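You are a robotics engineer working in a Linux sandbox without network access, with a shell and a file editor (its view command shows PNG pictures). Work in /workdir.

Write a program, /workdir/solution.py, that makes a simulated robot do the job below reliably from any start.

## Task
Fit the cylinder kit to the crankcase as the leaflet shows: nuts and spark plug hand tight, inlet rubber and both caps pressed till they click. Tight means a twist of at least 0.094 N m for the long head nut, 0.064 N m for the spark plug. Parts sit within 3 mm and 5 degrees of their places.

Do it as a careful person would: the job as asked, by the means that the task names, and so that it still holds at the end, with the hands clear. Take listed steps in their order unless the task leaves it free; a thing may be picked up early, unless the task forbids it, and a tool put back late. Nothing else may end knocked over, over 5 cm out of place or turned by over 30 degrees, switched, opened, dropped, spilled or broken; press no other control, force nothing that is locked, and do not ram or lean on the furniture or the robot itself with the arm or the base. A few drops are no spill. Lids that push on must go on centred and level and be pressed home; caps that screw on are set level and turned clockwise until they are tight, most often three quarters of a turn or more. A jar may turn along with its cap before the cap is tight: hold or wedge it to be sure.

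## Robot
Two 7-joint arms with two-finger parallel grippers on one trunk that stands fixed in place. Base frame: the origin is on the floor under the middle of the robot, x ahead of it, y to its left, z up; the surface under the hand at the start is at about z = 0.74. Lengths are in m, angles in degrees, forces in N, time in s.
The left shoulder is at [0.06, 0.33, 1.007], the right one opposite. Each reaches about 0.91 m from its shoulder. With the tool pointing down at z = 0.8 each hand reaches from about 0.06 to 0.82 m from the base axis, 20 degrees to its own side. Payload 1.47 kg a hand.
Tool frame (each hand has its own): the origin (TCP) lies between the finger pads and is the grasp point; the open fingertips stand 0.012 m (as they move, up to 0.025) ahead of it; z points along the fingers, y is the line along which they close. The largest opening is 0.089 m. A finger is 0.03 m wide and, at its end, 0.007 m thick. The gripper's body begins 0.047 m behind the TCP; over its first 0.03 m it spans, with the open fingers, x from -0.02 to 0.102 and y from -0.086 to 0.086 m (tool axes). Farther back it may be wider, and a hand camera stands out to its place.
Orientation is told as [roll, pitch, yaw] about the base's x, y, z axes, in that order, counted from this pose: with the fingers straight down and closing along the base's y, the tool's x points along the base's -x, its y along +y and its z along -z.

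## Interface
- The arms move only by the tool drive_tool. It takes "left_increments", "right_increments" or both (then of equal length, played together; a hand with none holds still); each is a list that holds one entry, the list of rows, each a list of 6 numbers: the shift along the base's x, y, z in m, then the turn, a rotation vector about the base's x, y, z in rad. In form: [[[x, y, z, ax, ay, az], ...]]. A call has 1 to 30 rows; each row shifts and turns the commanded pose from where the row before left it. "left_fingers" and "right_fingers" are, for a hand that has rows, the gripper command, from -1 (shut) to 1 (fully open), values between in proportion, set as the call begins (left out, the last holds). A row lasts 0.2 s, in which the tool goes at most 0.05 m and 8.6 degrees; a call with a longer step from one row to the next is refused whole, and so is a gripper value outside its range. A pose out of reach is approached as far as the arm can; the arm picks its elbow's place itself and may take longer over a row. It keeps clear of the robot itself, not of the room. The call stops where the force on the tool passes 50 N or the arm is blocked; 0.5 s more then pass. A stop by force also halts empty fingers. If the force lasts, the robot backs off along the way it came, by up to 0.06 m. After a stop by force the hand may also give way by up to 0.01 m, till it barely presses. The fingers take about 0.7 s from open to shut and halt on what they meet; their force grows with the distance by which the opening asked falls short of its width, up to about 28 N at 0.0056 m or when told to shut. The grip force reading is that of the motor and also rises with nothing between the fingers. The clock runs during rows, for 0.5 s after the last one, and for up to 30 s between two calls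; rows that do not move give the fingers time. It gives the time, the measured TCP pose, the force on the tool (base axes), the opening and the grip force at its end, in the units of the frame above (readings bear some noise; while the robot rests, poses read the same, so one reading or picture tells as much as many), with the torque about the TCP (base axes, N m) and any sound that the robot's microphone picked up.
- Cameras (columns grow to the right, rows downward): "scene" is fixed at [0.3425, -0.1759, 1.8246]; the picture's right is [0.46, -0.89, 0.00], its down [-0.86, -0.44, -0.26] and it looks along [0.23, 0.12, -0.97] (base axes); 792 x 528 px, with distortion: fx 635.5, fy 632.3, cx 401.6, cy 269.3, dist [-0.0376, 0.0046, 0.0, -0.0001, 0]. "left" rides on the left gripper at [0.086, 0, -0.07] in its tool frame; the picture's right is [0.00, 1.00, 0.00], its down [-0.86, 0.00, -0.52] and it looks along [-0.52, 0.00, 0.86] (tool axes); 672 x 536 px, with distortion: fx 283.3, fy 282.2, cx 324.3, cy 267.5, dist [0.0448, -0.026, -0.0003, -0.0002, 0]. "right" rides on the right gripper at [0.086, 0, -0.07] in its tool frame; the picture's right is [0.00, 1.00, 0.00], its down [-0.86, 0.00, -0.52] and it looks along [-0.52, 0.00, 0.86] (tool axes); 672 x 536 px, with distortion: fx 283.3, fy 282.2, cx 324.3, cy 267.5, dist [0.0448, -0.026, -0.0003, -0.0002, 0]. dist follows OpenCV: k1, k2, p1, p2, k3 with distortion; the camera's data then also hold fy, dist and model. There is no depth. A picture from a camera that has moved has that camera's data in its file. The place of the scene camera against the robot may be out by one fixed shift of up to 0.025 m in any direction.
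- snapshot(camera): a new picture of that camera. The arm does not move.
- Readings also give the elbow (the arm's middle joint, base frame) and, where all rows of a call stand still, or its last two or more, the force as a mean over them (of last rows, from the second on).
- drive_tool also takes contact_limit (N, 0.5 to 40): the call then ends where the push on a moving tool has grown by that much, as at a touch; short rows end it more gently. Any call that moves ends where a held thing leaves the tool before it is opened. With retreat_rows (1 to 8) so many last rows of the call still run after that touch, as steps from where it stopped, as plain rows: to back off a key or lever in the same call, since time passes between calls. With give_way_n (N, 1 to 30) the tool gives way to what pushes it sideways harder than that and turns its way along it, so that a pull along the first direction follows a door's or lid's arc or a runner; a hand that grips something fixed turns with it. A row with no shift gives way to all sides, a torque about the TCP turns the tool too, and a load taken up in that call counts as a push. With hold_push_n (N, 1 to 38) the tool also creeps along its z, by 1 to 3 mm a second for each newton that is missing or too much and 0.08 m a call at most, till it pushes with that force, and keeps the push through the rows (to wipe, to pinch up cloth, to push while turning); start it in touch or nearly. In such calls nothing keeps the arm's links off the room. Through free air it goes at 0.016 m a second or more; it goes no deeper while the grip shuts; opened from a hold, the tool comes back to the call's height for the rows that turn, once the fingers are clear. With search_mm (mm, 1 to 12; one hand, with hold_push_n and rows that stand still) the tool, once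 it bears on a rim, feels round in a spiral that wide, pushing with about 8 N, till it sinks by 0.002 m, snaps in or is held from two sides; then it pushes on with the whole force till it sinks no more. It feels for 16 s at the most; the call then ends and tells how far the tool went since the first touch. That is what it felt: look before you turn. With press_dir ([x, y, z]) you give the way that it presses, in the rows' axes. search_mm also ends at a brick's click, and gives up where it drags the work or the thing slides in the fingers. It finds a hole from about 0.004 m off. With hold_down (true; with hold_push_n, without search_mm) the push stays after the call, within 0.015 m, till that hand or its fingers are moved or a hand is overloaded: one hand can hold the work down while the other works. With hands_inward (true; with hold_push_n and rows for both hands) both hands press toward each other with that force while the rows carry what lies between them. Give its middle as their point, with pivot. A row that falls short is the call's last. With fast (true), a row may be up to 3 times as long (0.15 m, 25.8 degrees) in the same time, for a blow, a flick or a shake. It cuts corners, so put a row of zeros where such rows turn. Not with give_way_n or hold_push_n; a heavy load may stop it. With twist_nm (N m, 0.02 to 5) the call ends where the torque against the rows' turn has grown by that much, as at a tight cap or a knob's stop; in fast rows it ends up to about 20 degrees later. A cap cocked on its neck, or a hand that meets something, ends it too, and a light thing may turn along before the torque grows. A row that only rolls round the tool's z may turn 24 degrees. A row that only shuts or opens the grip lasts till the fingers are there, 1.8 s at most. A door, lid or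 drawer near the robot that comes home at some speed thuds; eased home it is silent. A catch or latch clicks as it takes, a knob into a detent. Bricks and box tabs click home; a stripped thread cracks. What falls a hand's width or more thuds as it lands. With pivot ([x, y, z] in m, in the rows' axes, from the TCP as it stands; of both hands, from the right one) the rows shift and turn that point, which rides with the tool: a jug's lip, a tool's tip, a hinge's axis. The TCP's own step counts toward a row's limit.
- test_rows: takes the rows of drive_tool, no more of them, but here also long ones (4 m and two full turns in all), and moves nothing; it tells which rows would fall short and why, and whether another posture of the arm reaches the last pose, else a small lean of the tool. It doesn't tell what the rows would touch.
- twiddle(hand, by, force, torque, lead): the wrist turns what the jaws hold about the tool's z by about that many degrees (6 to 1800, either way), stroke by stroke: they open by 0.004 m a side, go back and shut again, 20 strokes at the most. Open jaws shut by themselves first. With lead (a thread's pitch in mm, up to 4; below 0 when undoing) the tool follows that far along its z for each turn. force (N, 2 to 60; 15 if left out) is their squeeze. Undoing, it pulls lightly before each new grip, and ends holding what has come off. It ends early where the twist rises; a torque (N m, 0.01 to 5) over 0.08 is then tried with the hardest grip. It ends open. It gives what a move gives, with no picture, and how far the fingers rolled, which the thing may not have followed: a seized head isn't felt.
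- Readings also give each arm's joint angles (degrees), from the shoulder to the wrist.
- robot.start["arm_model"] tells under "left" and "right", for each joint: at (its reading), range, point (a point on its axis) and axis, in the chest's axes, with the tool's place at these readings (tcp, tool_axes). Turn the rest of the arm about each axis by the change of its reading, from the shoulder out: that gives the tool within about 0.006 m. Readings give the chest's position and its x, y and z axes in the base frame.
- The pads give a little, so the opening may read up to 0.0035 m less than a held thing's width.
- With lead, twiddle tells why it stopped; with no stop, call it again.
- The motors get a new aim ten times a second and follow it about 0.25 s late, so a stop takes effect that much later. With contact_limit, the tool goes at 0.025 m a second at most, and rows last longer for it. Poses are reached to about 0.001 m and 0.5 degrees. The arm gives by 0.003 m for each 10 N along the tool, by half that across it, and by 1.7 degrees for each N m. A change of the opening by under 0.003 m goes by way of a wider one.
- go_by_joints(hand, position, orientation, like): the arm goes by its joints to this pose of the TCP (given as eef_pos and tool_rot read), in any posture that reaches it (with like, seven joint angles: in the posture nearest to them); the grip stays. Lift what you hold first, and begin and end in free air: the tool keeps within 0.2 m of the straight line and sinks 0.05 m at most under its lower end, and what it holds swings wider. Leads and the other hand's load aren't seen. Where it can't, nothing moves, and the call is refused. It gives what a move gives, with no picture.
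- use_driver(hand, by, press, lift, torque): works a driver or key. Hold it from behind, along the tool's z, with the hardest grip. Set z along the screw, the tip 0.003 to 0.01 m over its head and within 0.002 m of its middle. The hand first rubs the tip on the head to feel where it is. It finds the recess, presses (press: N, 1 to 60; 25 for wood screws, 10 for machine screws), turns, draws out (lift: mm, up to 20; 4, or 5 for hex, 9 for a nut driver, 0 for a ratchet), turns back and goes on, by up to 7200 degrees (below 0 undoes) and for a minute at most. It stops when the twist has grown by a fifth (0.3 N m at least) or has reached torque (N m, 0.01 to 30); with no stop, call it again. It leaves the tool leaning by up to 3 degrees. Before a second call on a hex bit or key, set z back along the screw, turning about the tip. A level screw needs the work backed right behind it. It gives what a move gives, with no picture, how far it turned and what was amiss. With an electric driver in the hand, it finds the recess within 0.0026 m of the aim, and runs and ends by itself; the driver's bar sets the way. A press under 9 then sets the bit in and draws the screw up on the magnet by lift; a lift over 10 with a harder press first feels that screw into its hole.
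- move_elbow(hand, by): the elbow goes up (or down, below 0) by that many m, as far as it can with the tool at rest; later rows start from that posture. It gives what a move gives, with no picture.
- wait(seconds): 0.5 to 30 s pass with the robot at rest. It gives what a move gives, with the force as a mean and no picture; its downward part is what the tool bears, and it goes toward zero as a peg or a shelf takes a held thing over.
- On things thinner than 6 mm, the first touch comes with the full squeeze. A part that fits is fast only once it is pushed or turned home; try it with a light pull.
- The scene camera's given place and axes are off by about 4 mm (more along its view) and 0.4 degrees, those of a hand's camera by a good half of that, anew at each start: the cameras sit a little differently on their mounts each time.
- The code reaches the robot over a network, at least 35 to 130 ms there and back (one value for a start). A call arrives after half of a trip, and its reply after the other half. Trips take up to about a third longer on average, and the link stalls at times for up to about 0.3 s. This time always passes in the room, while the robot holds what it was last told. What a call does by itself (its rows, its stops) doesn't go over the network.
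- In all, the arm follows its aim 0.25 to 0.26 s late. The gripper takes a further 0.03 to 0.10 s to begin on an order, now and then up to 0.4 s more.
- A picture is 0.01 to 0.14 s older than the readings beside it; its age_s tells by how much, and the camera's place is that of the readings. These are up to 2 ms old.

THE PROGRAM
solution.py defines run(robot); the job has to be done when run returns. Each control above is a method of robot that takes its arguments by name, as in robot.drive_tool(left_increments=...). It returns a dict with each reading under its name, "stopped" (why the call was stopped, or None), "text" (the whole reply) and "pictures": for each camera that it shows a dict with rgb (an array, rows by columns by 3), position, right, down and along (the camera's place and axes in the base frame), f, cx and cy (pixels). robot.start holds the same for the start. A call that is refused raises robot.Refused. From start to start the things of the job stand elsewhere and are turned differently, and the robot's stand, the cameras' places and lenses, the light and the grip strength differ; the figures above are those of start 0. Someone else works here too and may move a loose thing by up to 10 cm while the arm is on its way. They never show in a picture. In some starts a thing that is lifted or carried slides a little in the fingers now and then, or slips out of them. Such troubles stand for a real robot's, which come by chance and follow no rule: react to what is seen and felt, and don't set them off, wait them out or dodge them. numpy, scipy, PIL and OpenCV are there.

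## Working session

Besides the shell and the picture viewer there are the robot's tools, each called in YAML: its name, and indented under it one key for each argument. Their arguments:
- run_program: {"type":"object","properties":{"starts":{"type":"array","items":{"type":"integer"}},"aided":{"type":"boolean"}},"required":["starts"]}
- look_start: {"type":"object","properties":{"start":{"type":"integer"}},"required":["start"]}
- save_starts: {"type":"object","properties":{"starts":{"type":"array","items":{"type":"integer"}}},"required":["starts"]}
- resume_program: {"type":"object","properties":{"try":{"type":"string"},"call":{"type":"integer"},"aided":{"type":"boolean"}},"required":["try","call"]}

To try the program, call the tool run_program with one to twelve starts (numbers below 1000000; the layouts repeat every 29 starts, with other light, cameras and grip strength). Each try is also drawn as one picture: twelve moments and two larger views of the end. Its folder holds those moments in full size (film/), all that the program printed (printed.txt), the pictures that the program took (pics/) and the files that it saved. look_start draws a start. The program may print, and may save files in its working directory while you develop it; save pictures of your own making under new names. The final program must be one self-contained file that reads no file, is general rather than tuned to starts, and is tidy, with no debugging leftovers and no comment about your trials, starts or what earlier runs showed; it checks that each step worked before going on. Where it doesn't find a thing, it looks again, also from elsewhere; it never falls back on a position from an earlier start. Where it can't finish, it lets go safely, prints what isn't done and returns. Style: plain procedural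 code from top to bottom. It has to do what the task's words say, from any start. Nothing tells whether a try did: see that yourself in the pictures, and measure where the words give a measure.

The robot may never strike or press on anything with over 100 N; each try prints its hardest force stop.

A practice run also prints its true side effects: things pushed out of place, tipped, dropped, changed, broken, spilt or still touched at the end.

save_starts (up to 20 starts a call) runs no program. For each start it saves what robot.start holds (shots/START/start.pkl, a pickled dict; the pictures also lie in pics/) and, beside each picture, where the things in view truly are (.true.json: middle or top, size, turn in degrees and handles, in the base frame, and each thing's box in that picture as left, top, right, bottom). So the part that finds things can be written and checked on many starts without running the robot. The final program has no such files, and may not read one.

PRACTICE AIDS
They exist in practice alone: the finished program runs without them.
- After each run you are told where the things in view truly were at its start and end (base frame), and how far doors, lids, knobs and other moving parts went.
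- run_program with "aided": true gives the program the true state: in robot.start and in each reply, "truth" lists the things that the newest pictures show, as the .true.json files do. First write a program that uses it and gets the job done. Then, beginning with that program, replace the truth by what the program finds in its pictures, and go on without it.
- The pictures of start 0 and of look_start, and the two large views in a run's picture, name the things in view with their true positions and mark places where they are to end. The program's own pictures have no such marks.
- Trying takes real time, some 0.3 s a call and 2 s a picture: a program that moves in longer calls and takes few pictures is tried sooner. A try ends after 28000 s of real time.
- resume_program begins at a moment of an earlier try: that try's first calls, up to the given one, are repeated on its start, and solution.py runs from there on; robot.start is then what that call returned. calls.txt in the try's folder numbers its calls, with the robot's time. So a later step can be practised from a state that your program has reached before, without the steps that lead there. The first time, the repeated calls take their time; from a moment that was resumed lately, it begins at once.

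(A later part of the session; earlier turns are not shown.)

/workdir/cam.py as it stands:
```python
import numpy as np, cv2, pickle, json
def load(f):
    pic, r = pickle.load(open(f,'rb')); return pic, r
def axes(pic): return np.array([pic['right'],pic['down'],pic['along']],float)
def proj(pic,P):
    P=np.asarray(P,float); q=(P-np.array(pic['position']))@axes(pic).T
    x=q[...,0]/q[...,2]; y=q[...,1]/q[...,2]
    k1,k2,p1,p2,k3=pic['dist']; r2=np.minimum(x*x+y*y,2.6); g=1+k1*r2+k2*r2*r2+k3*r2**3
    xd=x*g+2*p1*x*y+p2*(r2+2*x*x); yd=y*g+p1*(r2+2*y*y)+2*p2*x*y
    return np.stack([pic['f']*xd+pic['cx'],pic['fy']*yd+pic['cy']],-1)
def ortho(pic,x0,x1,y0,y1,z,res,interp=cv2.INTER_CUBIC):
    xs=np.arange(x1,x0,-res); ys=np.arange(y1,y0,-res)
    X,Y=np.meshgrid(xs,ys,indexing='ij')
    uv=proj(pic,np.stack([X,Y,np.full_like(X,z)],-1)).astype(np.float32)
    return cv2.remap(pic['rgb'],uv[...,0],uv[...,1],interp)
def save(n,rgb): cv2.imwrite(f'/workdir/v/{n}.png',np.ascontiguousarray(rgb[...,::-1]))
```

```bash
cd /workdir; head -c 6500 runs/007_start15/printed.txt | cut -c1-220 | grep -v -E "^(left|chest)"; python3 -c "
from cam import *
ims=[load(f'runs/007_start15/{n}.pkl')[0]['rgb'][::-1,::-1] for n in ('g1','g-1','gs')]+[load(f'runs/007_start15/{n}.pkl')[0]['rgb'] for n in ('gl1','gl0','gl-1')]
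save('a',np.vstack([np.hstack(ims[:3]),np.hstack(ims[3:])]))
"
```

```text
0 0 [ 0.81 -0.36  0.5 ] [0.51 0.04 0.4 ] [-0.01 -0.2  -0.02] [ 85.27  -1.19 -70.2 ][-516.45    2.23  856.31]
0 1 [-0.29  0.24  0.4 ] [-0.29  0.34  0.4 ] [-0.01 -0.2  -0.02] 
0 2 [-0.19  0.34  0.4 ] [-0.19  0.34  0.4 ] [-0.08  0.5  -0.02] 
0 3 [ 0.11 -0.96 -0.5 ] [ 0.11 -0.96 -0.5 ] [-0.01 -0.2  -0.02] [ 85.27  -0.99 -70.3 ][-516.56    2.03  856.21]
1 0 [-24.45 -86.95 -39.36] [-24.55 -86.95 -39.36] [ 0.2  -0.12 58.54] [ 84.46  -0.65 -70.46][-515.75    0.57  856.71]
1 1 [-24.55 -87.05 -39.36] [-24.55 -87.05 -39.36] [ 0.2  -0.12 58.54] 
1 2 [-24.55 -86.95 -39.36] [-24.55 -87.05 -39.36] [ 0.2  -0.12 58.54] 
1 3 [-24.55 -87.05 -39.36] [-24.55 -87.05 -39.36] [ 0.2  -0.12 58.54] [ 84.51  -0.57 -70.46][-515.75    0.57  856.71]
2 0 [ 1.68 -0.11  0.41] [ 1.68 -0.11  0.61] [-0.   -0.4  -0.07] [ 85.41  -0.9  -70.6 ][-516.04    1.24  856.62]
2 1 [ 0.48 -0.01 -0.39] [ 0.38 -0.01 -0.29] [-0.1   0.3  -0.07] 
2 2 [-1.02 -0.51 -0.19] [-1.02 -0.31 -0.19] [-0.1   0.3  -0.07] 
2 3 [-0.52  0.09  0.71] [-0.42  0.19  0.61] [-0.   -0.4  -0.07] [ 85.51  -0.9  -70.3 ][-516.14    1.24  856.42]
3 0 [-2.28  0.28 -1.37] [-2.08 -1.22 -1.27] [0.04 0.09 0.18] [ 84.88  -0.9  -70.05][-516.82    2.18  856.1 ]
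3 1 [ 0.02 -0.02  0.83] [-0.08 -0.12  0.63] [0.13 0.06 0.18] 
3 2 [ 0.32  1.18 -0.37] [ 0.22  1.08 -0.27] [ 0.13  0.06 -0.22] 
3 3 [-0.38 -0.12  0.63] [-0.38  0.08  0.63] [-0.14 -0.37  0.28] [ 85.03  -0.72 -70.3 ][-516.25    0.05  856.42]
[0. 0. 0.]
[ 1.  -0.4 -0.1]
[1.6 0.5 0. ]
[1.6 0.4 0. ]
[2.4 0.  0.1]
[ 2.3 -0.1  0.1]
[ 2.3 -0.1  0.1]
[ 3.2 -0.4  0.1]
clock: 44.4
right_eef_pos: [0.5743, -0.2936, 0.9737]
right_tool_rot: [0.0, -0.4, -20.8]
right_wrist_force: [0.2, -0.3, -0.6]
right_ft_torque: [-0.01, 0.0, 0.0]
right_width: 0.089
right_grasp_force: 0.0
right_joint angles: [-118.6, -84.7, 62.7, 99.4, 79.5, 115.4, 159.2]
right_elbow: [0.2409, -0.0992, 1.0538]
right joints allow a turn about the tool's z of: [10.0, -360.0]
STOP stopped in row 6 (right hand): the force on the tool changed by as much as was asked; the commanded pose now lies on the row's line, as far along as the tool got
1 0.089 [0.5471, -0.453, 0.781] [0.1, -0.3, -0.2] 89.7 0.1
STOP stopped in row 23 (right hand): the force on the tool changed by as much as was asked; the commanded pose now lies on the row's line, as far along as the tool got
0.8 0.0802 [0.5508, -0.4794, 0.7557] [0.0, -0.8, 0.9] 97.1 0.1
STOP stopped in row 19 (right hand): the force on the tool changed by as much as was asked; the commanded pose now lies on the row's line, as far along as the tool got
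0.5 0.0669 [0.549, -0.4801, 0.7598] [-0.6, -0.3, 0.0] 103.7 0.0
STOP stopped in row 3 (right hand): the force on the tool changed by as much as was asked; the commanded pose now lies on the row's line, as far along as the tool got
0 0.0439 [0.5502, -0.4795, 0.7732] [0.0, 0.3, -1.3] 107.1 0.7
STOP stopped in row 4 (right hand): the force on the tool changed by as much as was asked; the commanded pose now lies on the row's line, as far along as the tool got
-0.5 0.022 [0.5492, -0.4797, 0.7725] [-0.5, 0.4, -0.3] 110.2 0.5
STOP stopped in row 3 (right hand): the force on the tool changed by as much as was asked; the commanded pose now lies on the row's line, as far along as the tool got
-0.8 0.0081 [0.5503, -0.4814, 0.7738] [-0.1, -0.8, -0.1] 113.7 0.6
STOP stopped in row 15 (right hand): the force on the tool changed by as much as was asked; the commanded pose now lies on the row's line, as far along as the tool got
-1 0.0 [0.5489, -0.4803, 0.7644] [-1.5, -0.4, 1.5] 119.5 22.6
clock: 119.5
right_eef_pos: [0.5489, -0.4803, 0.7644]
right_tool_rot: [0.1, -0.1, -58.5]
right_wrist_force: [-1.5, -0.4, 1.5]
right_ft_torque: [-0.02, 0.03, 0.01]
right_width: 0.0
right_grasp_force: 22.6
right_joint angles: [-130.5, -90.2, 89.3, 112.7, 90.1, 90.6, 175.2]
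right_elbow: [0.2908, -0.1426, 1.0089]
right joints allow a turn about the tool's z of: [0.0, -350.0]
stopped in row 15 (right hand): the force on the tool changed by as much as was asked; the commanded pose now lies on the row's line, as far along as the tool got
clock: 128.7
right_eef_pos: [0.4503, -0.0513, 1.0826]
right_tool_rot: [0.0, -53.7, 90.0]
right_wrist_force: [-1.3, 0.8, 0.9]
right_ft_torque: [-0.01, -0.01, 0.03]
right_width: 0.0
right_grasp_force: 22.8
right_joint angles: [-46.7, -23.9, 51.5, 125.3, 73.8, 82.3, 72.3]
right_elbow: [0.0298, -0.2358, 1.2889]
```

View /workdir/v/a.png

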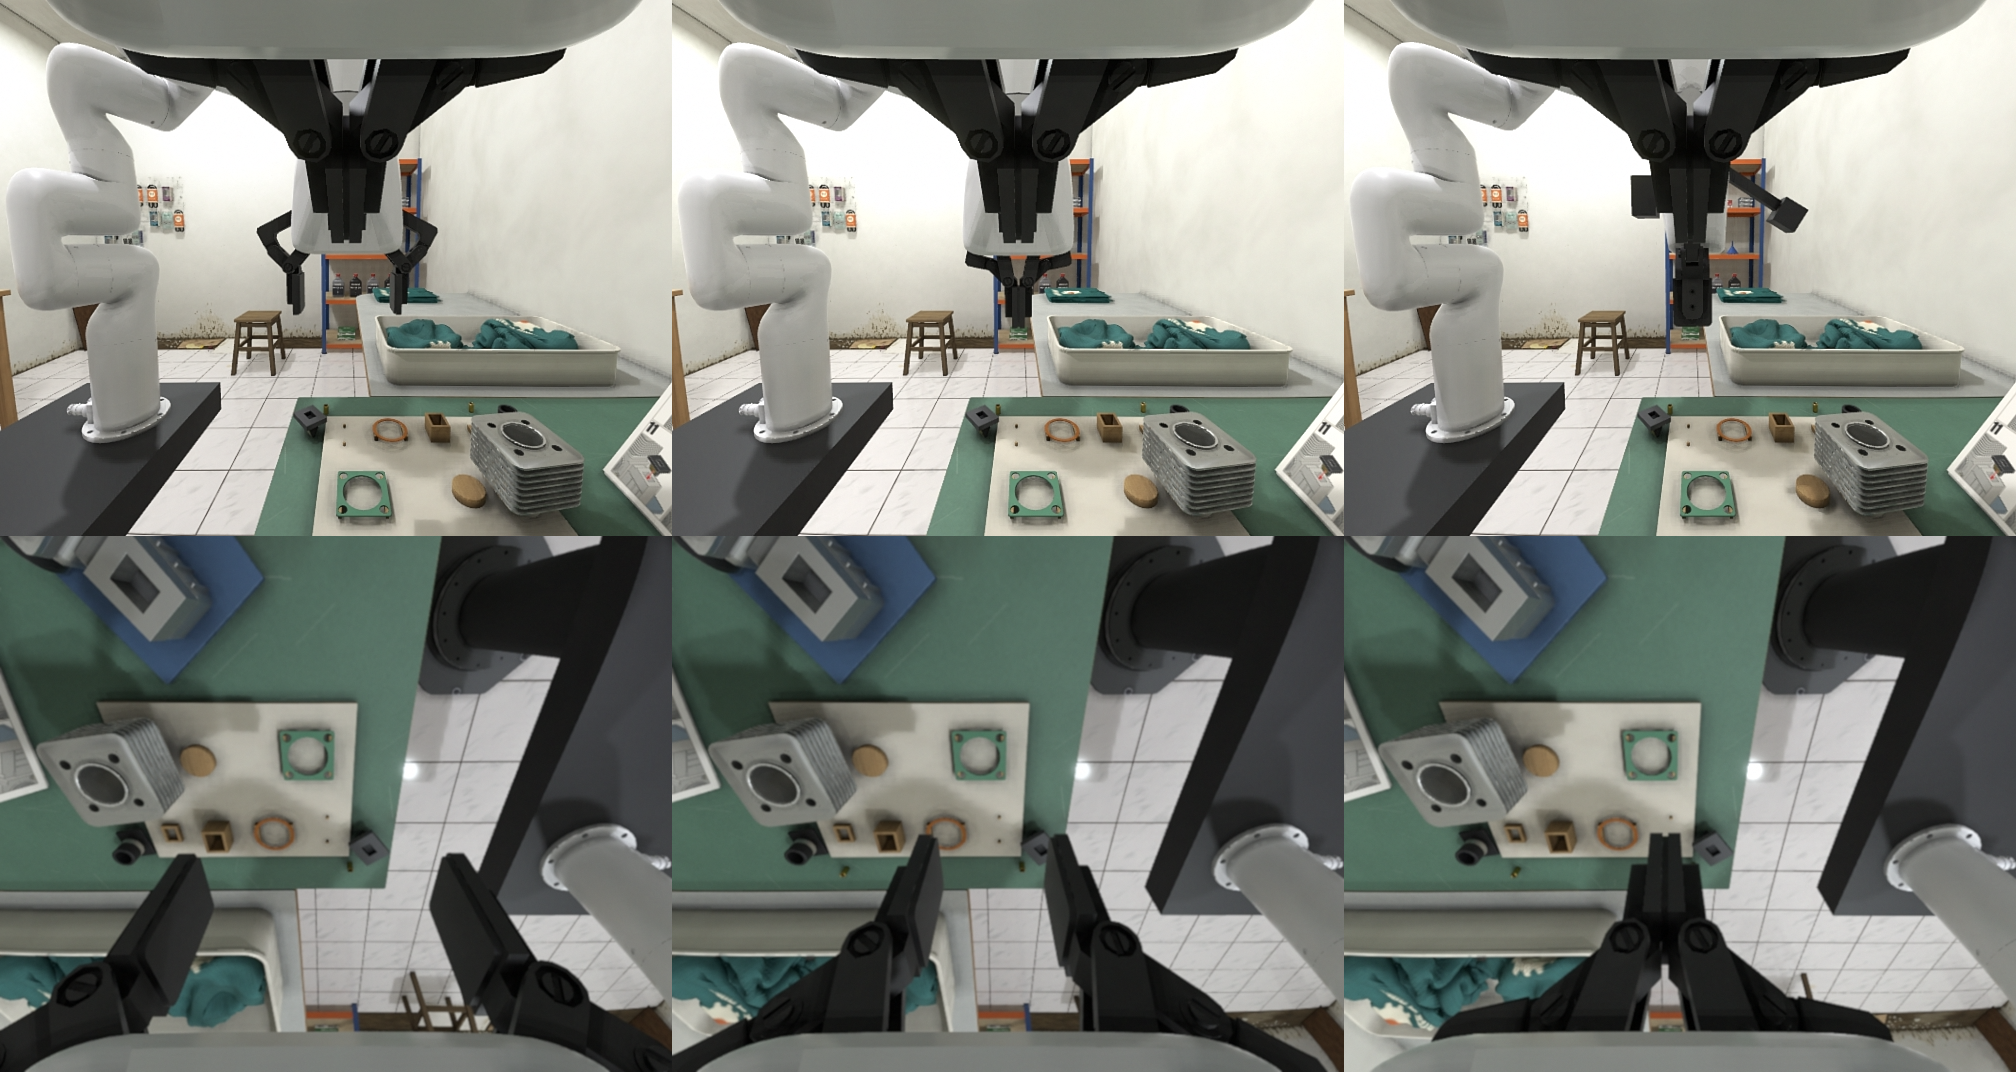

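```bash
cd /workdir; python3 -c "
import pickle, numpy as np
for s in range(0,29,2):
    d=pickle.load(open(f'shots/{s}/start.pkl','rb'))
    print(s,d['left_joint angles'],d['right_joint angles'],d['left_eef_pos'],d['right_eef_pos'])
"; cat runs/007_start15/calls.txt | head -30 | tr '\n' ';'
```

```text
0 [38.1, -21.0, -16.1, 126.8, -6.0, 73.5, -155.3] [61.6, -26.9, -22.9, 116.1, -10.2, 88.9, -138.8] [0.4142, 0.2065, 1.0288] [0.3607, -0.1524, 1.1134]
2 [69.6, -30.0, -46.3, 121.9, -21.5, 80.6, -148.9] [83.0, -27.8, -48.7, 118.1, -20.8, 81.6, -139.0] [0.4346, 0.2559, 1.047] [0.4254, -0.1818, 1.0575]
4 [39.5, -15.7, -14.4, 118.7, -4.0, 76.5, -153.4] [92.8, -40.4, -61.9, 121.0, -35.2, 82.5, -136.8] [0.4293, 0.1729, 1.0513] [0.4548, -0.2416, 1.0175]
6 [51.7, -18.4, -13.8, 109.8, -4.4, 88.1, -141.3] [81.9, -26.5, -50.0, 123.5, -20.7, 75.2, -139.4] [0.3747, 0.1141, 1.1203] [0.4268, -0.1793, 1.0204]
8 [5.4, 16.6, 31.8, 89.4, -8.9, 76.6, -141.8] [75.8, -40.8, -41.2, 119.6, -25.5, 93.0, -139.2] [0.5261, 0.0356, 1.0231] [0.3895, -0.2496, 1.096]
10 [71.9, -22.2, -42.5, 123.8, -15.5, 73.4, -143.8] [54.8, -19.6, -16.6, 113.0, -5.5, 85.8, -140.5] [0.4271, 0.178, 1.0207] [0.374, -0.1165, 1.105]
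12 [41.9, -7.4, -12.5, 115.3, -1.7, 72.0, -150.0] [81.4, -31.0, -48.1, 121.6, -22.9, 81.0, -138.4] [0.4473, 0.1195, 1.025] [0.4195, -0.1959, 1.0468]
14 [40.1, -12.4, -13.4, 118.1, -3.0, 74.0, -152.2] [74.4, -42.1, -38.8, 116.3, -25.2, 97.9, -140.1] [0.437, 0.1524, 1.0373] [0.3797, -0.2645, 1.1222]
16 [27.6, -4.6, 2.8, 109.4, 0.2, 75.2, -149.6] [-58.3, -30.1, 39.6, 128.0, 19.1, 76.7, 152.8] [0.4523, 0.0981, 1.0438] [0.4206, -0.3897, 1.0268]
18 [26.8, 3.3, 8.8, 109.1, -0.5, 67.6, -144.2] [-63.4, -41.9, 40.0, 127.5, 25.5, 87.3, 147.3] [0.4605, 0.0456, 0.991] [0.3886, -0.3666, 1.0591]
20 [49.9, -15.8, -11.4, 113.7, -3.1, 81.8, -140.6] [80.2, -41.6, -45.7, 112.0, -28.7, 98.6, -141.9] [0.3804, 0.0927, 1.0839] [0.4099, -0.2804, 1.1222]
22 [50.1, -16.0, -11.6, 112.2, -3.2, 83.5, -140.7] [76.0, -40.9, -40.3, 116.9, -25.3, 95.9, -139.5] [0.3798, 0.0954, 1.0944] [0.3864, -0.2539, 1.1131]
24 [61.3, -25.4, -22.9, 119.7, -9.7, 84.0, -138.6] [82.7, -27.9, -47.9, 116.5, -20.5, 83.4, -139.3] [0.3654, 0.1405, 1.0858] [0.4248, -0.1833, 1.0686]
26 [38.5, -15.0, -1.7, 109.8, -0.4, 85.2, -143.1] [74.1, -43.6, -40.9, 123.5, -26.9, 92.0, -139.1] [0.3804, 0.093, 1.1055] [0.3824, -0.2599, 1.0806]
28 [60.0, -22.5, -21.1, 112.5, -7.9, 88.7, -139.4] [79.9, -31.6, -45.0, 116.0, -21.8, 87.7, -139.6] [0.3687, 0.1317, 1.1182] [0.4147, -0.2057, 1.0871]
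1 1.8 s drive_tool;2 2.9 s wait;3 3.1 s snapshot;4 4.2 s drive_tool;5 5.3 s wait;6 6.1 s drive_tool;7 7.2 s wait;8 8.1 s drive_tool;9 9.2 s wait;10 9.3 s snapshot;11 11.2 s drive_tool;12 12.3 s wait;13 12.4 s snapshot;14 13.3 s drive_tool;15 14.4 s wait;16 15.2 s drive_tool;17 16.4 s wait;18 17.2 s drive_tool;19 18.3 s wait;20 18.4 s snapshot;21 19.9 s drive_tool;22 21.0 s wait;23 21.1 s snapshot;24 22.0 s drive_tool;25 23.1 s wait;26 23.9 s drive_tool;27 25.1 s wait;28 25.9 s drive_tool;29 27.1 s wait;30 27.2 s snapshot;
```

```bash
cd /workdir
cat > lib1.py <<'E'
import numpy as np, cv2, time, pickle
from scipy.spatial.transform import Rotation as Rot
np.set_printoptions(precision=4,suppress=True,linewidth=200)
R0 = np.diag([-1.0, 1.0, -1.0])
def rot_of(rpy): return Rot.from_euler('xyz', rpy, degrees=True).as_matrix() @ R0
def rpy_of(R): return Rot.from_matrix(R @ R0.T).as_euler('xyz', degrees=True)
class S: pass
SH={'left':np.array([0.06,0.33,1.007]),'right':np.array([0.06,-0.33,1.007])}
def unit(v): return v/np.maximum(np.linalg.norm(v,axis=-1,keepdims=True),1e-12)
def dot(a,b): return (a*b).sum(-1)
def canon(h,p,R):
    """elbow-up posture: joints, reach, elbow, wrist"""
    p=np.asarray(p,float); z=R[...,2]; x=R[...,0]; up=np.array([0,0,1.0])
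    F=p-0.247*z-SH[h]; f=unit(F*[1,1,0])
    for _ in range(12):
        u=unit(f-dot(f,z)[...,None]*z); W=F-0.076*u
        d=np.linalg.norm(W,axis=-1); e=unit(W*[1,1,0]); el=np.arctan2(W[...,2],dot(W,e))
        dc=np.clip(d,0.06,0.6487)
        a=np.arccos((0.2977**2+dc**2-0.3512**2)/(2*0.2977*dc)); b=np.arccos((0.3512**2+dc**2-0.2977**2)/(2*0.3512*dc))
        fe=el-b-np.radians(12.75)
        f=np.cos(fe)[...,None]*e+np.sin(fe)[...,None]*up
    E=0.2977*(np.cos(el+a)[...,None]*e+np.sin(el+a)[...,None]*up)
    n4=np.cross(up,e); n6=unit(np.cross(f,z)); s=1 if h=='right' else -1
    j1=s*np.arctan2(e[...,1],e[...,0]); j2=np.pi/2-(el+a+np.radians(10.16)); j4=el+a+np.radians(10.16)-fe
    j5=s*np.arctan2(dot(np.cross(n4,n6),f),dot(n4,n6)); j6=np.arccos(np.clip(dot(f,z),-1,1))
    j7=s*np.arctan2(dot(np.cross(u,x),z),dot(u,x))
    return np.degrees(np.stack([j1,j2,0*j1,j4,j5,j6,j7],-1)),d,E+SH[h],W+SH[h]
def init(robot):
    S.robot = robot; S.r = robot.start
def pose(h): return np.array(S.r[h + '_eef_pos']), rot_of(S.r[h + '_tool_rot'])
def move(h, p, R=None, fingers=None, step=0.04, astep=7.5, still=0, **kw):
    p0, Ra = pose(h)
    if R is None: R = Ra
    d = np.array(p) - p0; w = Rot.from_matrix(R @ Ra.T).as_rotvec()
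    n = int(max(1, np.ceil(np.linalg.norm(d) / step), np.ceil(np.degrees(np.linalg.norm(w)) / astep)))
    rows = [list(map(float, np.r_[d, w] / n))] * n+[[0.0]*6]*still
    while rows:
        a = {h + '_increments': [rows[:30]]}; rows = rows[30:]
        if fingers is not None: a[h + '_fingers'] = fingers
        S.r = S.robot.drive_tool(**a, **kw)
        if S.r['stopped']: print('STOP', S.r['stopped'][:90]); break
    return S.r
def jump(h,p,R):
    q,d,_,_=canon(h,p,R)
    if d>0.645 or abs(q[6])>170: return False
    try: S.r=S.robot.go_by_joints(hand=h,position=list(map(float,p)),orientation=list(map(float,rpy_of(R))),like=list(map(float,q)))
    except S.robot.Refused as e: print('refused',str(e)[:100]); return False
    if S.r['stopped']: print('STOP', S.r['stopped'][:90])
    return True
def look_pose(target, dist, elev, az, up=14):
    """tool pose whose camera sees target from that distance, up degrees above the picture's middle"""
    R = rot_of([0, -(90 - elev - 31.16+up), az])
    e,a=np.radians(elev),np.radians(az)
    al=np.array([np.cos(e)*np.cos(a),np.cos(e)*np.sin(a),-np.sin(e)])
    c = np.array(target) - al * dist
    return c - R @ np.array([0.086, 0, -0.07]), R
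def snap(h, name, settle=True):
    if settle: S.r=S.robot.wait(seconds=0.5)
    r = S.robot.snapshot(camera=h)
    pic = r['pictures'][h]
    d={k: v for k, v in S.r.items() if k != 'pictures'}; d['truth']=r.get('truth'); d['hand']=h
    pickle.dump((pic, d), open(name + '.pkl', 'wb'))
    return pic
E
python3 -c "
from lib1 import *
for s in (0,16,18):
    d=pickle.load(open(f'shots/{s}/start.pkl','rb'))
    for h in SH: print(d[h+'_joint angles'],canon(h,d[h+'_eef_pos'],R0)[0].round(1))
print(canon('right',[0.4503, -0.0513, 1.0826],rot_of([0,-53.7,90]))[0].round(1), '[-46.7, -23.9, 51.5, 125.3, 73.8, 82.3, 72.3]')
"
cat lib1.py > solution.py; cat >> solution.py <<'E'
def run(robot):
    init(robot)
    T=robot.start['truth']
    st=[t for t in T if t['name']=='crankcase stand'][0]; c=np.array(st['centre']); yaw=st['yaw']
    ex=np.array([np.cos(np.radians(yaw)),np.sin(np.radians(yaw)),0])
    home={'left':[0.3,0.3,1.1],'right':[0.3,-0.28,1.1]}
    jump('left',home['left'],rot_of([0,0,90])); jump('right',home['right'],rot_of([0,0,-90]))
    i=0
    for h,azs in (('left',(-120,-80,-45,-5,35,180)),('right',(0,50,90,130,-40))):
        for el,d,dz,dx in ((85,0.2,0.06,-0.02),(55,0.2,0.04,-0.02),(30,0.25,0.03,0)):
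            for az in azs:
                p,R=look_pose(c+[0,0,dz]+dx*ex,d,el,az)
                if np.hypot(*(p-c)[:2])<0.13 and p[2]<0.965: p[2]=0.965
                if p[0]>0.68 or (R[2,2]>-0.6 and (p-0.25*R[:,2])[0]<0.28): continue
                if not jump(h,p+[0,0,0.03],R): continue
                move(h,p,R)
                snap(h,f'o{i:02d}'); print(i,h,el,az,S.r[h+'_joint angles'],canon(h,p,R)[0].round(0)); i+=1
                move(h,p+[0,0,0.05],R)
        if h=='right':
            p,R=look_pose(c+[0,0,0.06],0.17,80,90); jump(h,p,R)
            for k in range(10):
                S.r=robot.drive_tool(right_increments=[[[0.0003,0,0,0,0,0.001],[0]*6]]); snap(h,f't{k}')
        jump(h,home[h],rot_of([0,0,90 if h=='left' else -90]))
E
```

```text
[38.1, -21.0, -16.1, 126.8, -6.0, 73.5, -155.3] [  19.2  -20.1    0.   126.8   -0.    73.3 -160.8]
[61.6, -26.9, -22.9, 116.1, -10.2, 88.9, -138.8] [  30.6  -24.2    0.   116.3    0.    87.8 -149.4]
[27.6, -4.6, 2.8, 109.4, 0.2, 75.2, -149.6] [  30.6   -4.6    0.   109.4   -0.    75.2 -149.4]
[-58.3, -30.1, 39.6, 128.0, 19.1, 76.7, 152.8] [ -9.4 -21.9  -0.  128.7   0.   73.2 170.6]
[26.8, 3.3, 8.8, 109.1, -0.5, 67.6, -144.2] [  35.4    3.2    0.   109.1   -0.    67.6 -144.6]
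[-63.4, -41.9, 40.0, 127.5, 25.5, 87.3, 147.3] [ -6.4 -29.   -0.  128.9   0.   80.1 173.6]
[ 15.6 -13.6   0.  126.8  59.4  64.4  79.1] [-46.7, -23.9, 51.5, 125.3, 73.8, 82.3, 72.3]
```

run_program:
  starts: [20]
  aided: true

```text
start 20: the program ran to its end; ended at 214 s after 177 calls; force stops 0; side effects: none; picture: runs/008_start20/film.png
truly, at the start (base frame, m): crankcase stand middle [0.498, -0.004, 0.833], turned -85.0 degrees; hollow dowel middle [0.355, 0.275, 0.757], turned 18.0 degrees; hollow dowel middle [0.432, 0.399, 0.748], turned -173.0 degrees; green base gasket middle [0.408, 0.207, 0.758], turned -89.0 degrees; cylinder barrel middle [0.598, 0.257, 0.791], turned -32.0 degrees; copper head gasket middle [0.456, 0.322, 0.758], turned -89.0 degrees; cylinder head middle [0.543, -0.179, 0.767], turned -24.0 degrees; head washer middle [0.395, -0.16, 0.758], turned -90.0 degrees; head washer middle [0.395, -0.202, 0.758], turned -90.0 degrees; head washer middle [0.395, -0.244, 0.758], turned -90.0 degrees; head washer middle [0.395, -0.286, 0.758], turned -90.0 degrees; reed valve block middle [0.56, 0.369, 0.765], turned -89.0 degrees; long head nut middle [0.325, -0.214, 0.753], turned -136.0 degrees; long head nut middle [0.324, -0.047, 0.753], turned 165.0 degrees; long head nut middle [0.675, -0.133, 0.753], turned 23.0 degrees; long head nut middle [0.337, 0.038, 0.753], turned -88.0 degrees
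truly, at the end (base frame, m): crankcase stand middle [0.498, -0.004, 0.833], turned -85.0 degrees; hollow dowel middle [0.355, 0.275, 0.757], turned 18.0 degrees; hollow dowel middle [0.432, 0.399, 0.748], turned -173.0 degrees; green base gasket middle [0.408, 0.207, 0.758], turned -89.0 degrees; cylinder barrel middle [0.598, 0.257, 0.791], turned -32.0 degrees; copper head gasket middle [0.456, 0.322, 0.758], turned -89.0 degrees; cylinder head middle [0.543, -0.179, 0.767], turned -24.0 degrees; head washer middle [0.395, -0.16, 0.758], turned -90.0 degrees; head washer middle [0.395, -0.202, 0.758], turned -90.0 degrees; head washer middle [0.395, -0.244, 0.758], turned -90.0 degrees; head washer middle [0.395, -0.286, 0.758], turned -90.0 degrees; reed valve block middle [0.56, 0.369, 0.765], turned -89.0 degrees; long head nut middle [0.325, -0.214, 0.753], turned -136.0 degrees; long head nut middle [0.675, -0.133, 0.753], turned 23.0 degrees; spark plug middle [0.431, -0.325, 0.781], turned 80.0 degrees; red plug cap middle [0.653, -0.414, 0.765], turned 123.0 degrees
 63.    5.   95. -154.]
3 left 85 35 [26.4, 21.5, 0.0, 82.0, 10.6, 82.9, -120.5] [  26.   21.    0.   83.   11.   82. -121.]
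4 left 85 180 [42.7, -2.7, 0.0, 116.2, -9.7, 57.9, 47.2] [ 43.  -3.   0. 117. -10.  58.  47.]
5 left 55 -120 [27.1, 11.8, 0.3, 99.0, 18.9, 71.0, 81.0] [27. 12.  0. 98. 19. 71. 81.]
6 left 55 -80 [30.1, 1.9, 0.0, 113.8, 16.7, 53.6, 121.6] [ 30.   2.   0. 114.  17.  54. 121.]
7 left 55 -45 [30.8, -2.4, 3.6, 120.2, 5.2, 44.8, 166.3] [ 35.  -2.   0. 120.   5.  44. 167.]
8 left 55 -5 [36.2, -0.1, 3.6, 116.7, -13.2, 49.6, -137.7] [  40.   -0.    0.  117.  -13.   49. -138.]
9 left 55 35 [38.2, 7.8, 5.6, 105.1, -19.9, 64.6, -93.1] [ 44.   8.   0. 104. -19.  65. -93.]
10 left 55 180 [30.9, 28.2, -0.1, 72.8, 9.1, 94.2, 29.9] [31. 29.  0. 72.  9. 95. 30.]
11 left 30 -120 [10.3, 23.4, -0.6, 88.4, 40.0, 87.1, 60.6] [10. 23.  0. 88. 40. 87. 61.]
12 left 30 -80 [14.4, -10.1, 0.8, 133.1, 53.2, 50.0, 81.8] [ 15. -10.   0. 133.  53.  50.  82.]
13 left 30 -45 [38.3, -26.7, -0.4, 156.5, 29.8, 8.7, 144.9] [ 45. -23.   0. 149.   0.  12. 106.]
14 left 30 -5 [53.7, -17.3, 0.3, 141.3, -54.5, 38.9, -92.4] [ 54. -17.   0. 141. -55.  39. -92.]
refused it found no way there; nothing moved
15 right 85 0 [30.8, 37.1, 3.2, 57.3, 4.7, 95.8, -146.4] [  33.   37.    0.   57.    7.   96. -147.]
16 right 85 90 [47.3, 32.5, -2.2, 64.8, -7.2, 91.5, 136.1] [ 46.  33.   0.  65.  -8.  91. 136.]
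17 right 85 130 [46.1, 17.0, 3.2, 89.3, -13.7, 75.9, 102.9] [ 49.  17.   0.  89. -12.  76. 102.]
18 right 85 -40 [27.8, 22.6, 1.0, 80.7, 11.1, 81.3, -113.5] [  29.   22.    0.   81.   11.   81. -114.]
19 right 55 0 [36.6, 4.2, 6.9, 111.5, -16.1, 52.0, -128.0] [  43.    4.    0.  111.  -15.   52. -129.]
20 right 55 50 [32.9, 1.5, 4.0, 115.7, 5.3, 45.8, 163.9] [ 37.   1.   0. 116.   6.  45. 164.]
21 right 55 90 [28.9, 7.3, 3.7, 106.8, 16.8, 57.5, 114.4] [ 32.   7.   0. 107.  18.  58. 114.]
22 right 55 130 [29.1, 18.0, 1.2, 89.8, 17.7, 76.0, 75.5] [30. 18.  0. 90. 18. 76. 75.]
23 right 55 -40 [43.0, 14.3, 3.9, 95.9, -20.0, 70.1, -86.2] [ 47.  14.   0.  96. -19.  70. -87.]
24 right 30 0 [53.9, -15.2, 2.2, 138.7, -53.0, 43.7, -88.1] [ 56. -15.   0. 139. -55.  44. -87.]
25 right 30 50 [33.9, -26.7, 0.4, 154.0, 44.4, 15.2, 125.0] [ 35. -27.   0. 154.  43.  15. 123.]
26 right 30 90 [12.7, -3.2, -2.1, 124.5, 50.1, 60.6, 74.0] [ 10.  -3.   0. 124.  50.  61.  74.]
27 right 30 130 [10.1, 33.1, 0.3, 72.8, 36.3, 97.0, 57.4] [10. 33.  0. 73. 36. 97. 57.]
refused it found no way there; nothing moved
```

```bash
cd /workdir; python3 -c "
from cam import *
def crop(n,c,half=150,z=2):
    pic,r=load(f'runs/008_start20/{n}.pkl'); u,v=proj(pic,c)
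    im=cv2.warpAffine(pic['rgb'],np.float32([[-z,0,z*(u+half)],[0,-z,z*(v+half)]]),(2*half*z,2*half*z),flags=cv2.INTER_CUBIC); cv2.putText(im,n,(5,20),0,0.7,(255,0,255),2); return im
ims=[crop(n,[0.497,0.005,0.85]) for n in ('o16','o19','o22','o24','o26','o11')]
save('a',np.vstack([np.hstack(ims[:3]),np.hstack(ims[3:])]))
print([ (t['name'],t['size']) for t in load('runs/008_start20/o23.pkl')[1]['truth']][-8:])
"
```

```text
[('head washer', [0.015, 0.015, 0.002]), ('head washer', [0.015, 0.015, 0.002]), ('head washer', [0.015, 0.015, 0.002]), ('reed valve block', [0.046, 0.038, 0.032]), ('long head nut', [0.013, 0.015, 0.027]), ('long head nut', [0.013, 0.015, 0.027]), ('long head nut', [0.013, 0.015, 0.027]), ('long head nut', [0.013, 0.015, 0.027])]
```

View /workdir/v/a.png

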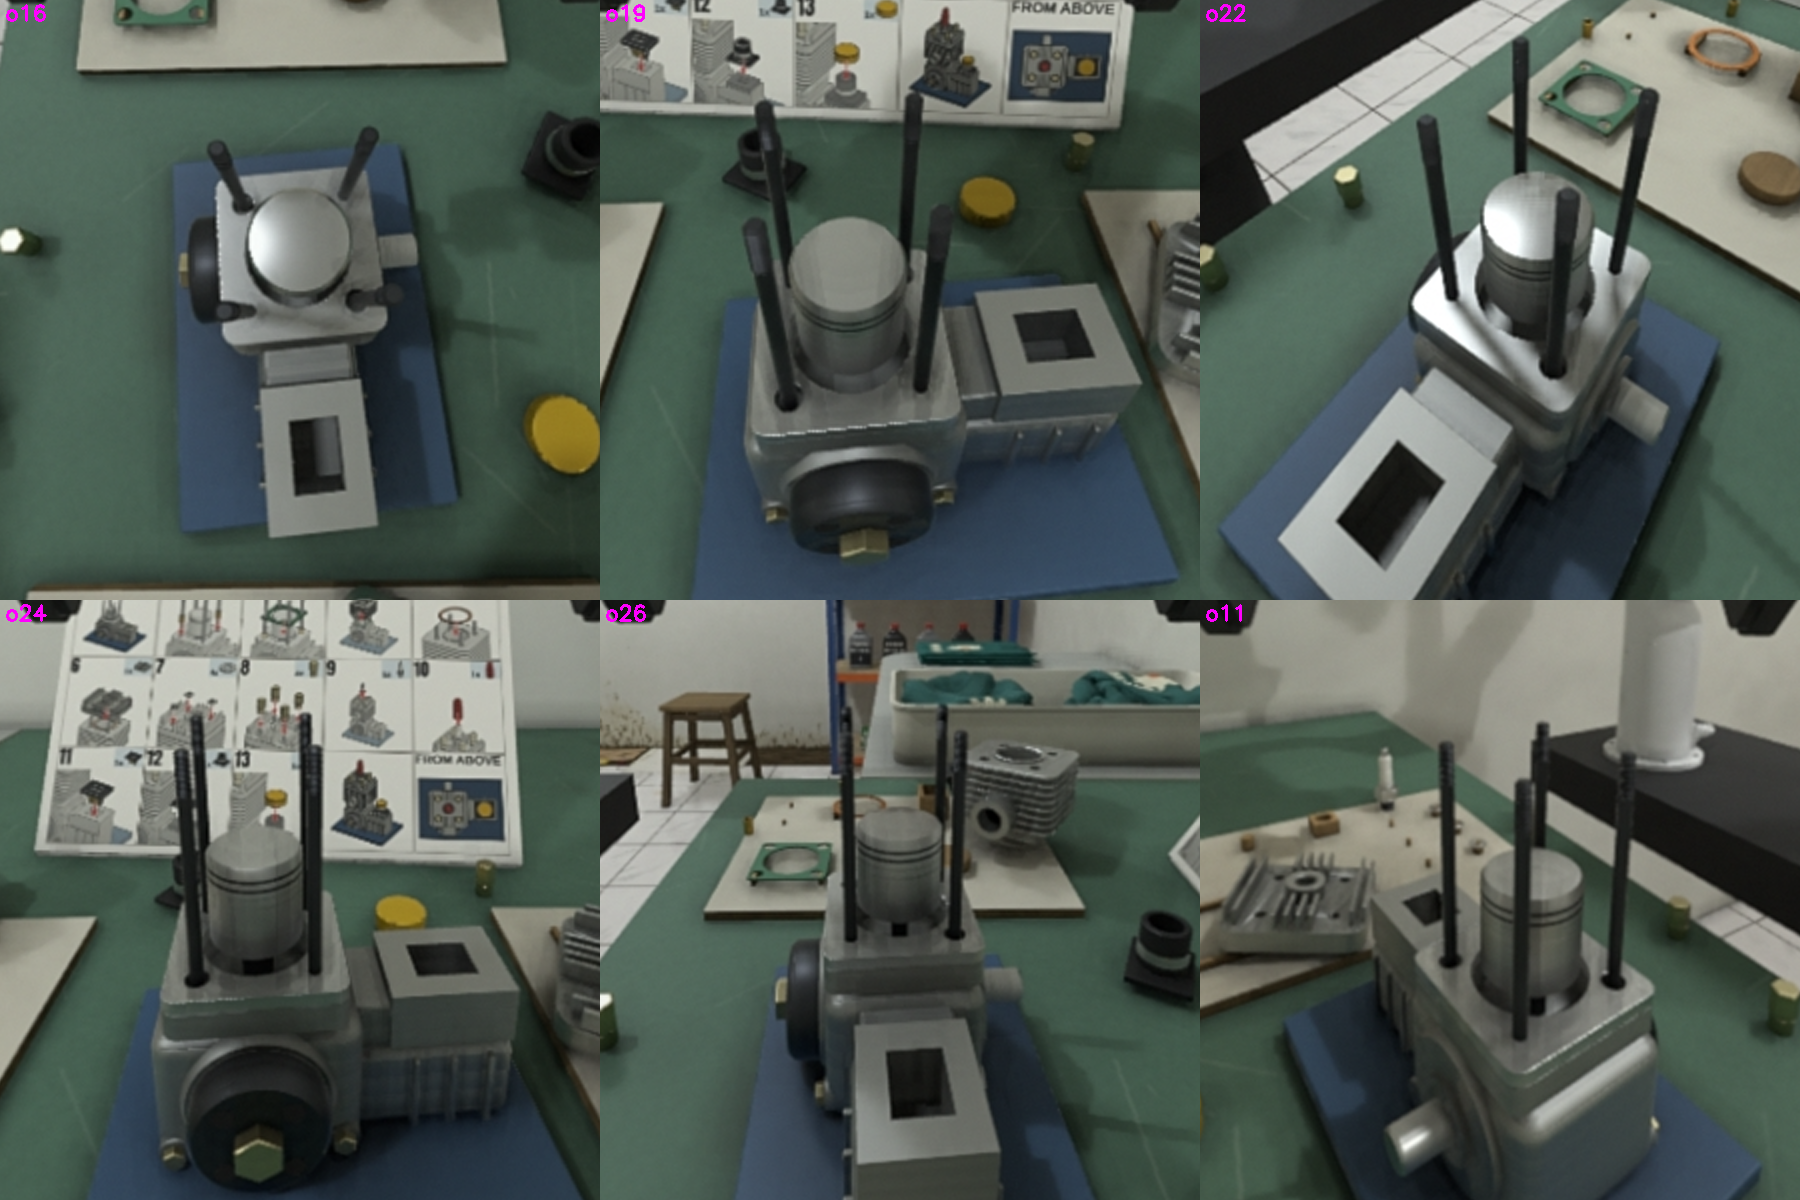

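```bash
cd /workdir; cat > t1.py <<'E'
from cam import *
from lib1 import *
from scipy.optimize import least_squares
def ray(pic,uv):
    K=np.array([[pic['f'],0,pic['cx']],[0,pic['fy'],pic['cy']],[0,0,1]])
    q=cv2.undistortPointsIter(np.float64(uv).reshape(-1,1,2),K,np.float64(pic['dist']),None,None,(3,30,1e-9)).reshape(-1,2)
    return unit(np.c_[q,np.ones(len(q))]@axes(pic))
p0,r0=load('runs/008_start20/t0.pkl'); g0=cv2.cvtColor(p0['rgb'],cv2.COLOR_RGB2GRAY)
m=np.zeros_like(g0); m[:290]=255
pts=cv2.goodFeaturesToTrack(g0,200,0.02,8,mask=m)
# depth of features from triangulation is unknown: use those near table/board by assuming z=0.75 and robust fit
d=ray(p0,pts[:,0]); P=p0['position']+d*((0.752-p0['position'][2])/d[:,2])[:,None]
ok=(np.hypot(P[:,0]-0.5,P[:,1]+0.03)>0.16)&(P[:,0]>0.3)&(P[:,0]<0.68)
pts=pts[ok];P=P[ok]; print(len(P))
for k in range(1,10):
    p,r=load(f'runs/008_start20/t{k}.pkl'); g=cv2.cvtColor(p['rgb'],cv2.COLOR_RGB2GRAY)
    q,st,_=cv2.calcOpticalFlowPyrLK(g0,g,pts,None,winSize=(13,13),maxLevel=2)
    meas=(q-pts)[:,0]; pred=proj(p,P)-proj(p0,P)
    Ra=rot_of(r['right_tool_rot']);Rb=rot_of(r0['right_tool_rot'])
    pp=dict(p0); dR=Ra@Rb.T; pp['position']=np.array(r['right_eef_pos'])+dR@(p0['position']-r0['right_eef_pos'])
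    for a in('right','down','along'): pp[a]=dR@p0[a]
    pred2=proj(pp,P)-proj(p0,P)
    print(k,1000*(p['position']-p0['position']),1000*(np.array(r['right_eef_pos'])-r0['right_eef_pos']),r['right_tool_rot'],'flow',np.median(meas,0).round(2),'res cam',np.median(meas-pred,0).round(2),'res tool',np.median(meas-pred2,0).round(2),r['right_joint angles'])
import glob
for f in sorted(glob.glob('runs/008_start20/o*.pkl'))[::2]:
    p,r=load(f); h=r['hand']; R=rot_of(r[h+'_tool_rot']); print(h,(1000*R.T@(p['position']-r[h+'_eef_pos'])).round(2),(1000*R.T@p['along']).round(1),(1000*R.T@p['right']).round(1))
E
python3 t1.py
```

```text
19
1 [0.  0.1 0. ] [0. 0. 0.] [0.2, 7.3, 90.1] flow [0.05 0.11] res cam [0.1  0.24] res tool [0.05 0.11] [44.0, 24.8, -1.9, 81.1, -4.5, 79.1, 133.2]
2 [0.5 0.3 0.4] [0.4 0.4 0.6] [0.2, 7.3, 90.1] flow [ 0.14 -0.35] res cam [-0.21  0.01] res tool [-0.03  0.16] [44.0, 25.0, -1.9, 80.9, -4.5, 79.3, 133.2]
3 [ 0.9 -0.3  0.4] [ 1.1 -0.5  0.7] [0.2, 7.3, 90.1] flow [0.67 0.38] res cam [0.07 0.12] res tool [-0.05 -0.16] [43.9, 25.0, -1.9, 80.9, -4.5, 79.3, 133.1]
4 [1.7 0.1 0.4] [1.7 0.2 0.8] [0.2, 7.3, 90.1] flow [ 1.51 -0.32] res cam [-0.04 -0.27] res tool [ 0.14 -0.06] [43.9, 25.2, -1.9, 80.5, -4.5, 79.4, 133.0]
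5 [1.7 0.1 0.4] [1.8 0.2 0.7] [0.2, 7.3, 90.1] flow [ 1.48 -0.31] res cam [-0.04 -0.26] res tool [-0.05 -0.04] [43.9, 25.2, -1.9, 80.5, -4.5, 79.4, 133.0]
6 [2.4 0.3 0.7] [1.7 0.2 0.7] [0.2, 7.3, 90.6] flow [1.3  1.23] res cam [0.01 0.1 ] res tool [0.15 0.04] [43.9, 25.1, -1.9, 80.6, -4.5, 79.3, 132.6]
7 [2.4 0.3 0.7] [1.7 0.2 0.7] [0.2, 7.3, 90.6] flow [1.24 1.02] res cam [-0.01 -0.09] res tool [ 0.11 -0.14] [43.9, 25.1, -1.9, 80.6, -4.5, 79.3, 132.6]
8 [3.7 0.2 0.4] [3.1 0.2 0.6] [0.2, 7.3, 90.6] flow [2.59 1.24] res cam [0.01 0.05] res tool [ 0.11 -0.  ] [43.8, 25.4, -1.9, 80.3, -4.5, 79.4, 132.5]
9 [3.7 0.2 0.4] [3.1 0.3 0.6] [0.2, 7.3, 90.6] flow [2.6  1.21] res cam [ 0.05 -0.02] res tool [0.05 0.06] [43.8, 25.4, -1.9, 80.3, -4.5, 79.4, 132.5]
left [ 85.95   0.04 -70.53] [-515.3   -1.7  857. ] [  -0.1 1000.1    1.8]
left [ 86.02   0.5  -70.18] [-517.     1.3  856. ] [  0.5 999.9  -1.2]
left [ 85.7  -0.1 -70.6] [-517.2   -2.3  855.9] [  -0.  1000.     2.5]
left [ 85.92   0.01 -70.33] [-515.7   -0.5  856.8] [ -0.5 999.9   0.2]
left [ 85.48   0.35 -70.63] [-516.1    1.9  856.5] [   0.9 1000.    -1.6]
left [ 85.4   -0.37 -70.42] [-517.1   -0.5  855.9] [   1.1 1000.     1.3]
left [ 85.65   0.09 -70.47] [-515.4    1.2  856.9] [   0.4 1000.    -1.2]
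left [ 85.49  -0.01 -70.33] [-517.     1.1  855.9] [  -0.5 1000.1   -1.6]
right [ 84.71   0.67 -70.71] [-518.5    0.   855. ] [   0.2 1000.     0. ]
right [ 86.66   0.63 -70.17] [-515.2    0.8  857.1] [  -0.1 1000.    -0.9]
right [ 85.34   0.98 -70.32] [-519.     1.7  854.8] [   0.3 1000.    -1.8]
right [ 84.58  -0.23 -70.22] [-518.3   -0.3  855.2] [   0.5 1000.     0.7]
right [ 86.16   0.81 -70.83] [-516.3    0.7  856.3] [  -0.8 1000.    -1.2]
right [ 84.86   0.72 -69.7 ] [-519.    -0.7  854.7] [  -0.2 1000.     0.7]
```

```bash
cd /workdir; cat > t2.py <<'E'
from cam import *
from lib1 import *
import glob
a=np.radians(31.16); C=np.array([[0,1,0],[-np.cos(a),0,-np.sin(a)],[-np.sin(a),0,np.cos(a)]])
for f in sorted(glob.glob('runs/008_start20/o*.pkl')):
    p,r=load(f); h=r['hand']; R=rot_of(r[h+'_tool_rot']); 
    e=p['position']-r[h+'_eef_pos']-R@[0.086,0,-0.07]
    w=Rot.from_matrix(axes(p).T@C@R.T).as_rotvec()
    print(h,np.round(r[h+'_eef_pos'],2),np.round(r[h+'_tool_rot']),(1000*e).round(1),np.degrees(w).round(2), np.array(r['chest position']))
E
python3 t2.py
```

```text
left [ 0.47 -0.03  1.01] [  -0.   12. -120.] [-0.  -0.2  0.5] [0.18 0.02 0.02] [ 0.0002 -0.0001  1.0071]
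left [ 0.5  -0.04  1.01] [  0.  12. -80.] [-0.1 -0.1  0.4] [ 0.12 -0.    0.01] [ 0.0002 -0.0001  1.0071]
left [0.55 0.01 1.01] [ 0. 12. -5.] [0.1 0.5 0.2] [0.08 0.02 0.01] [ 0.0002 -0.0001  1.0071]
left [0.54 0.04 1.01] [ 0. 12. 35.] [0.4 0.5 0.6] [ 0.13  0.08 -0.03] [ 0.0002 -0.0001  1.0071]
left [0.44 0.01 1.01] [  0.  12. 180.] [-0.4  0.1  0.5] [ 0.15 -0.02  0.03] [ 0.0002 -0.0001  1.0071]
left [0.5  0.03 1.  ] [   0.  -18. -120.] [-0.1  0.1  0.4] [ 0.16 -0.02 -0.01] [ 0.0002 -0.0001  1.0071]
left [0.5  0.03 1.  ] [  0. -18. -80.] [0.  0.  0.3] [ 0.11  0.02 -0.03] [ 0.0002 -0.0001  1.0071]
left [0.49 0.02 1.  ] [ -0. -18. -45.] [ 0.4 -0.1  0.3] [0.14 0.02 0.06] [ 0.0002 -0.0001  1.0071]
left [0.49 0.02 1.  ] [  0. -18.  -5.] [0.3 0.3 0.8] [0.08 0.08 0.08] [ 0.0002 -0.0001  1.0071]
left [0.49 0.01 1.  ] [ -0. -18.  35.] [0.4 0.5 0.7] [ 0.07  0.08 -0.02] [ 0.0002 -0.0001  1.0071]
left [0.51 0.02 1.  ] [  0. -18. 180.] [-0.4  0.4  0.6] [ 0.09 -0.02  0.04] [ 0.0002 -0.0001  1.0071]
left [0.55 0.09 0.99] [   0.  -43. -120.] [-0.1 -0.1  0.4] [0.09 0.01 0.06] [ 0.0002 -0.0001  1.0071]
left [0.48 0.1  0.99] [  0. -43. -80.] [0.1 0.1 0.6] [ 0.14 -0.01  0.06] [ 0.0002 -0.0001  1.0071]
left [0.42 0.07 0.99] [  1. -43. -45.] [-0.1  0.2  0.6] [0.12 0.05 0.04] [ 0.0002 -0.0001  1.0071]
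left [0.39 0.   1.  ] [  0. -42.  -5.] [ 0.2 -0.   0.6] [0.09 0.02 0.04] [ 0.0002 -0.0001  1.0071]
right [0.55 0.02 1.01] [-0. 12.  0.] [-0.   0.9  0.4] [0.15 0.08 0.05] [ 0.0002 -0.0001  1.0071]
right [0.5  0.07 1.01] [ 0. 12. 90.] [-0.7  1.4  0.4] [ 0.08 -0.    0.01] [ 0.0002 -0.0001  1.0071]
right [0.46 0.06 1.01] [ -0.  12. 130.] [-0.8  1.2  0.4] [0.1  0.04 0.05] [ 0.0002 -0.0001  1.0071]
right [ 0.54 -0.02  1.01] [  0.  12. -40.] [-0.1  0.9  0.3] [ 0.14  0.08 -0.02] [ 0.0002 -0.0001  1.0071]
right [0.48 0.02 1.  ] [  0. -18.   0.] [-0.2  0.8  0.5] [0.14 0.05 0.  ] [ 0.0002 -0.0001  1.0071]
right [0.49 0.01 1.  ] [  0. -18.  50.] [-0.4  1.   0.5] [0.14 0.   0.05] [ 0.0002 -0.0001  1.0071]
right [0.5  0.01 1.  ] [  0. -17.  90.] [-0.7  1.   0.5] [0.11 0.01 0.02] [ 0.0002 -0.0001  1.0071]
right [0.5  0.01 1.  ] [  0. -18. 130.] [-0.7  1.1  0.6] [0.08 0.   0.02] [ 0.0002 -0.0001  1.0071]
right [0.49 0.02 1.  ] [ -0. -18. -40.] [-0.4  0.7  0.4] [ 0.11  0.   -0.  ] [ 0.0002 -0.0001  1.0071]
right [ 0.39 -0.    1.  ] [  0. -42.  -0.] [-0.7  0.8  0.5] [0.08 0.07 0.01] [ 0.0002 -0.0001  1.0071]
right [ 0.43 -0.09  0.99] [ -0. -43.  50.] [-0.4  1.   0.6] [ 0.13  0.01 -0.02] [ 0.0002 -0.0001  1.0071]
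right [ 0.5  -0.11  1.  ] [ -0. -43.  90.] [-0.7  1.   0.6] [ 0.11 -0.02 -0.03] [ 0.0002 -0.0001  1.0071]
right [ 0.57 -0.08  1.  ] [  0. -43. 130.] [-0.4  0.7  0.7] [0.06 0.03 0.04] [ 0.0002 -0.0001  1.0071]
```

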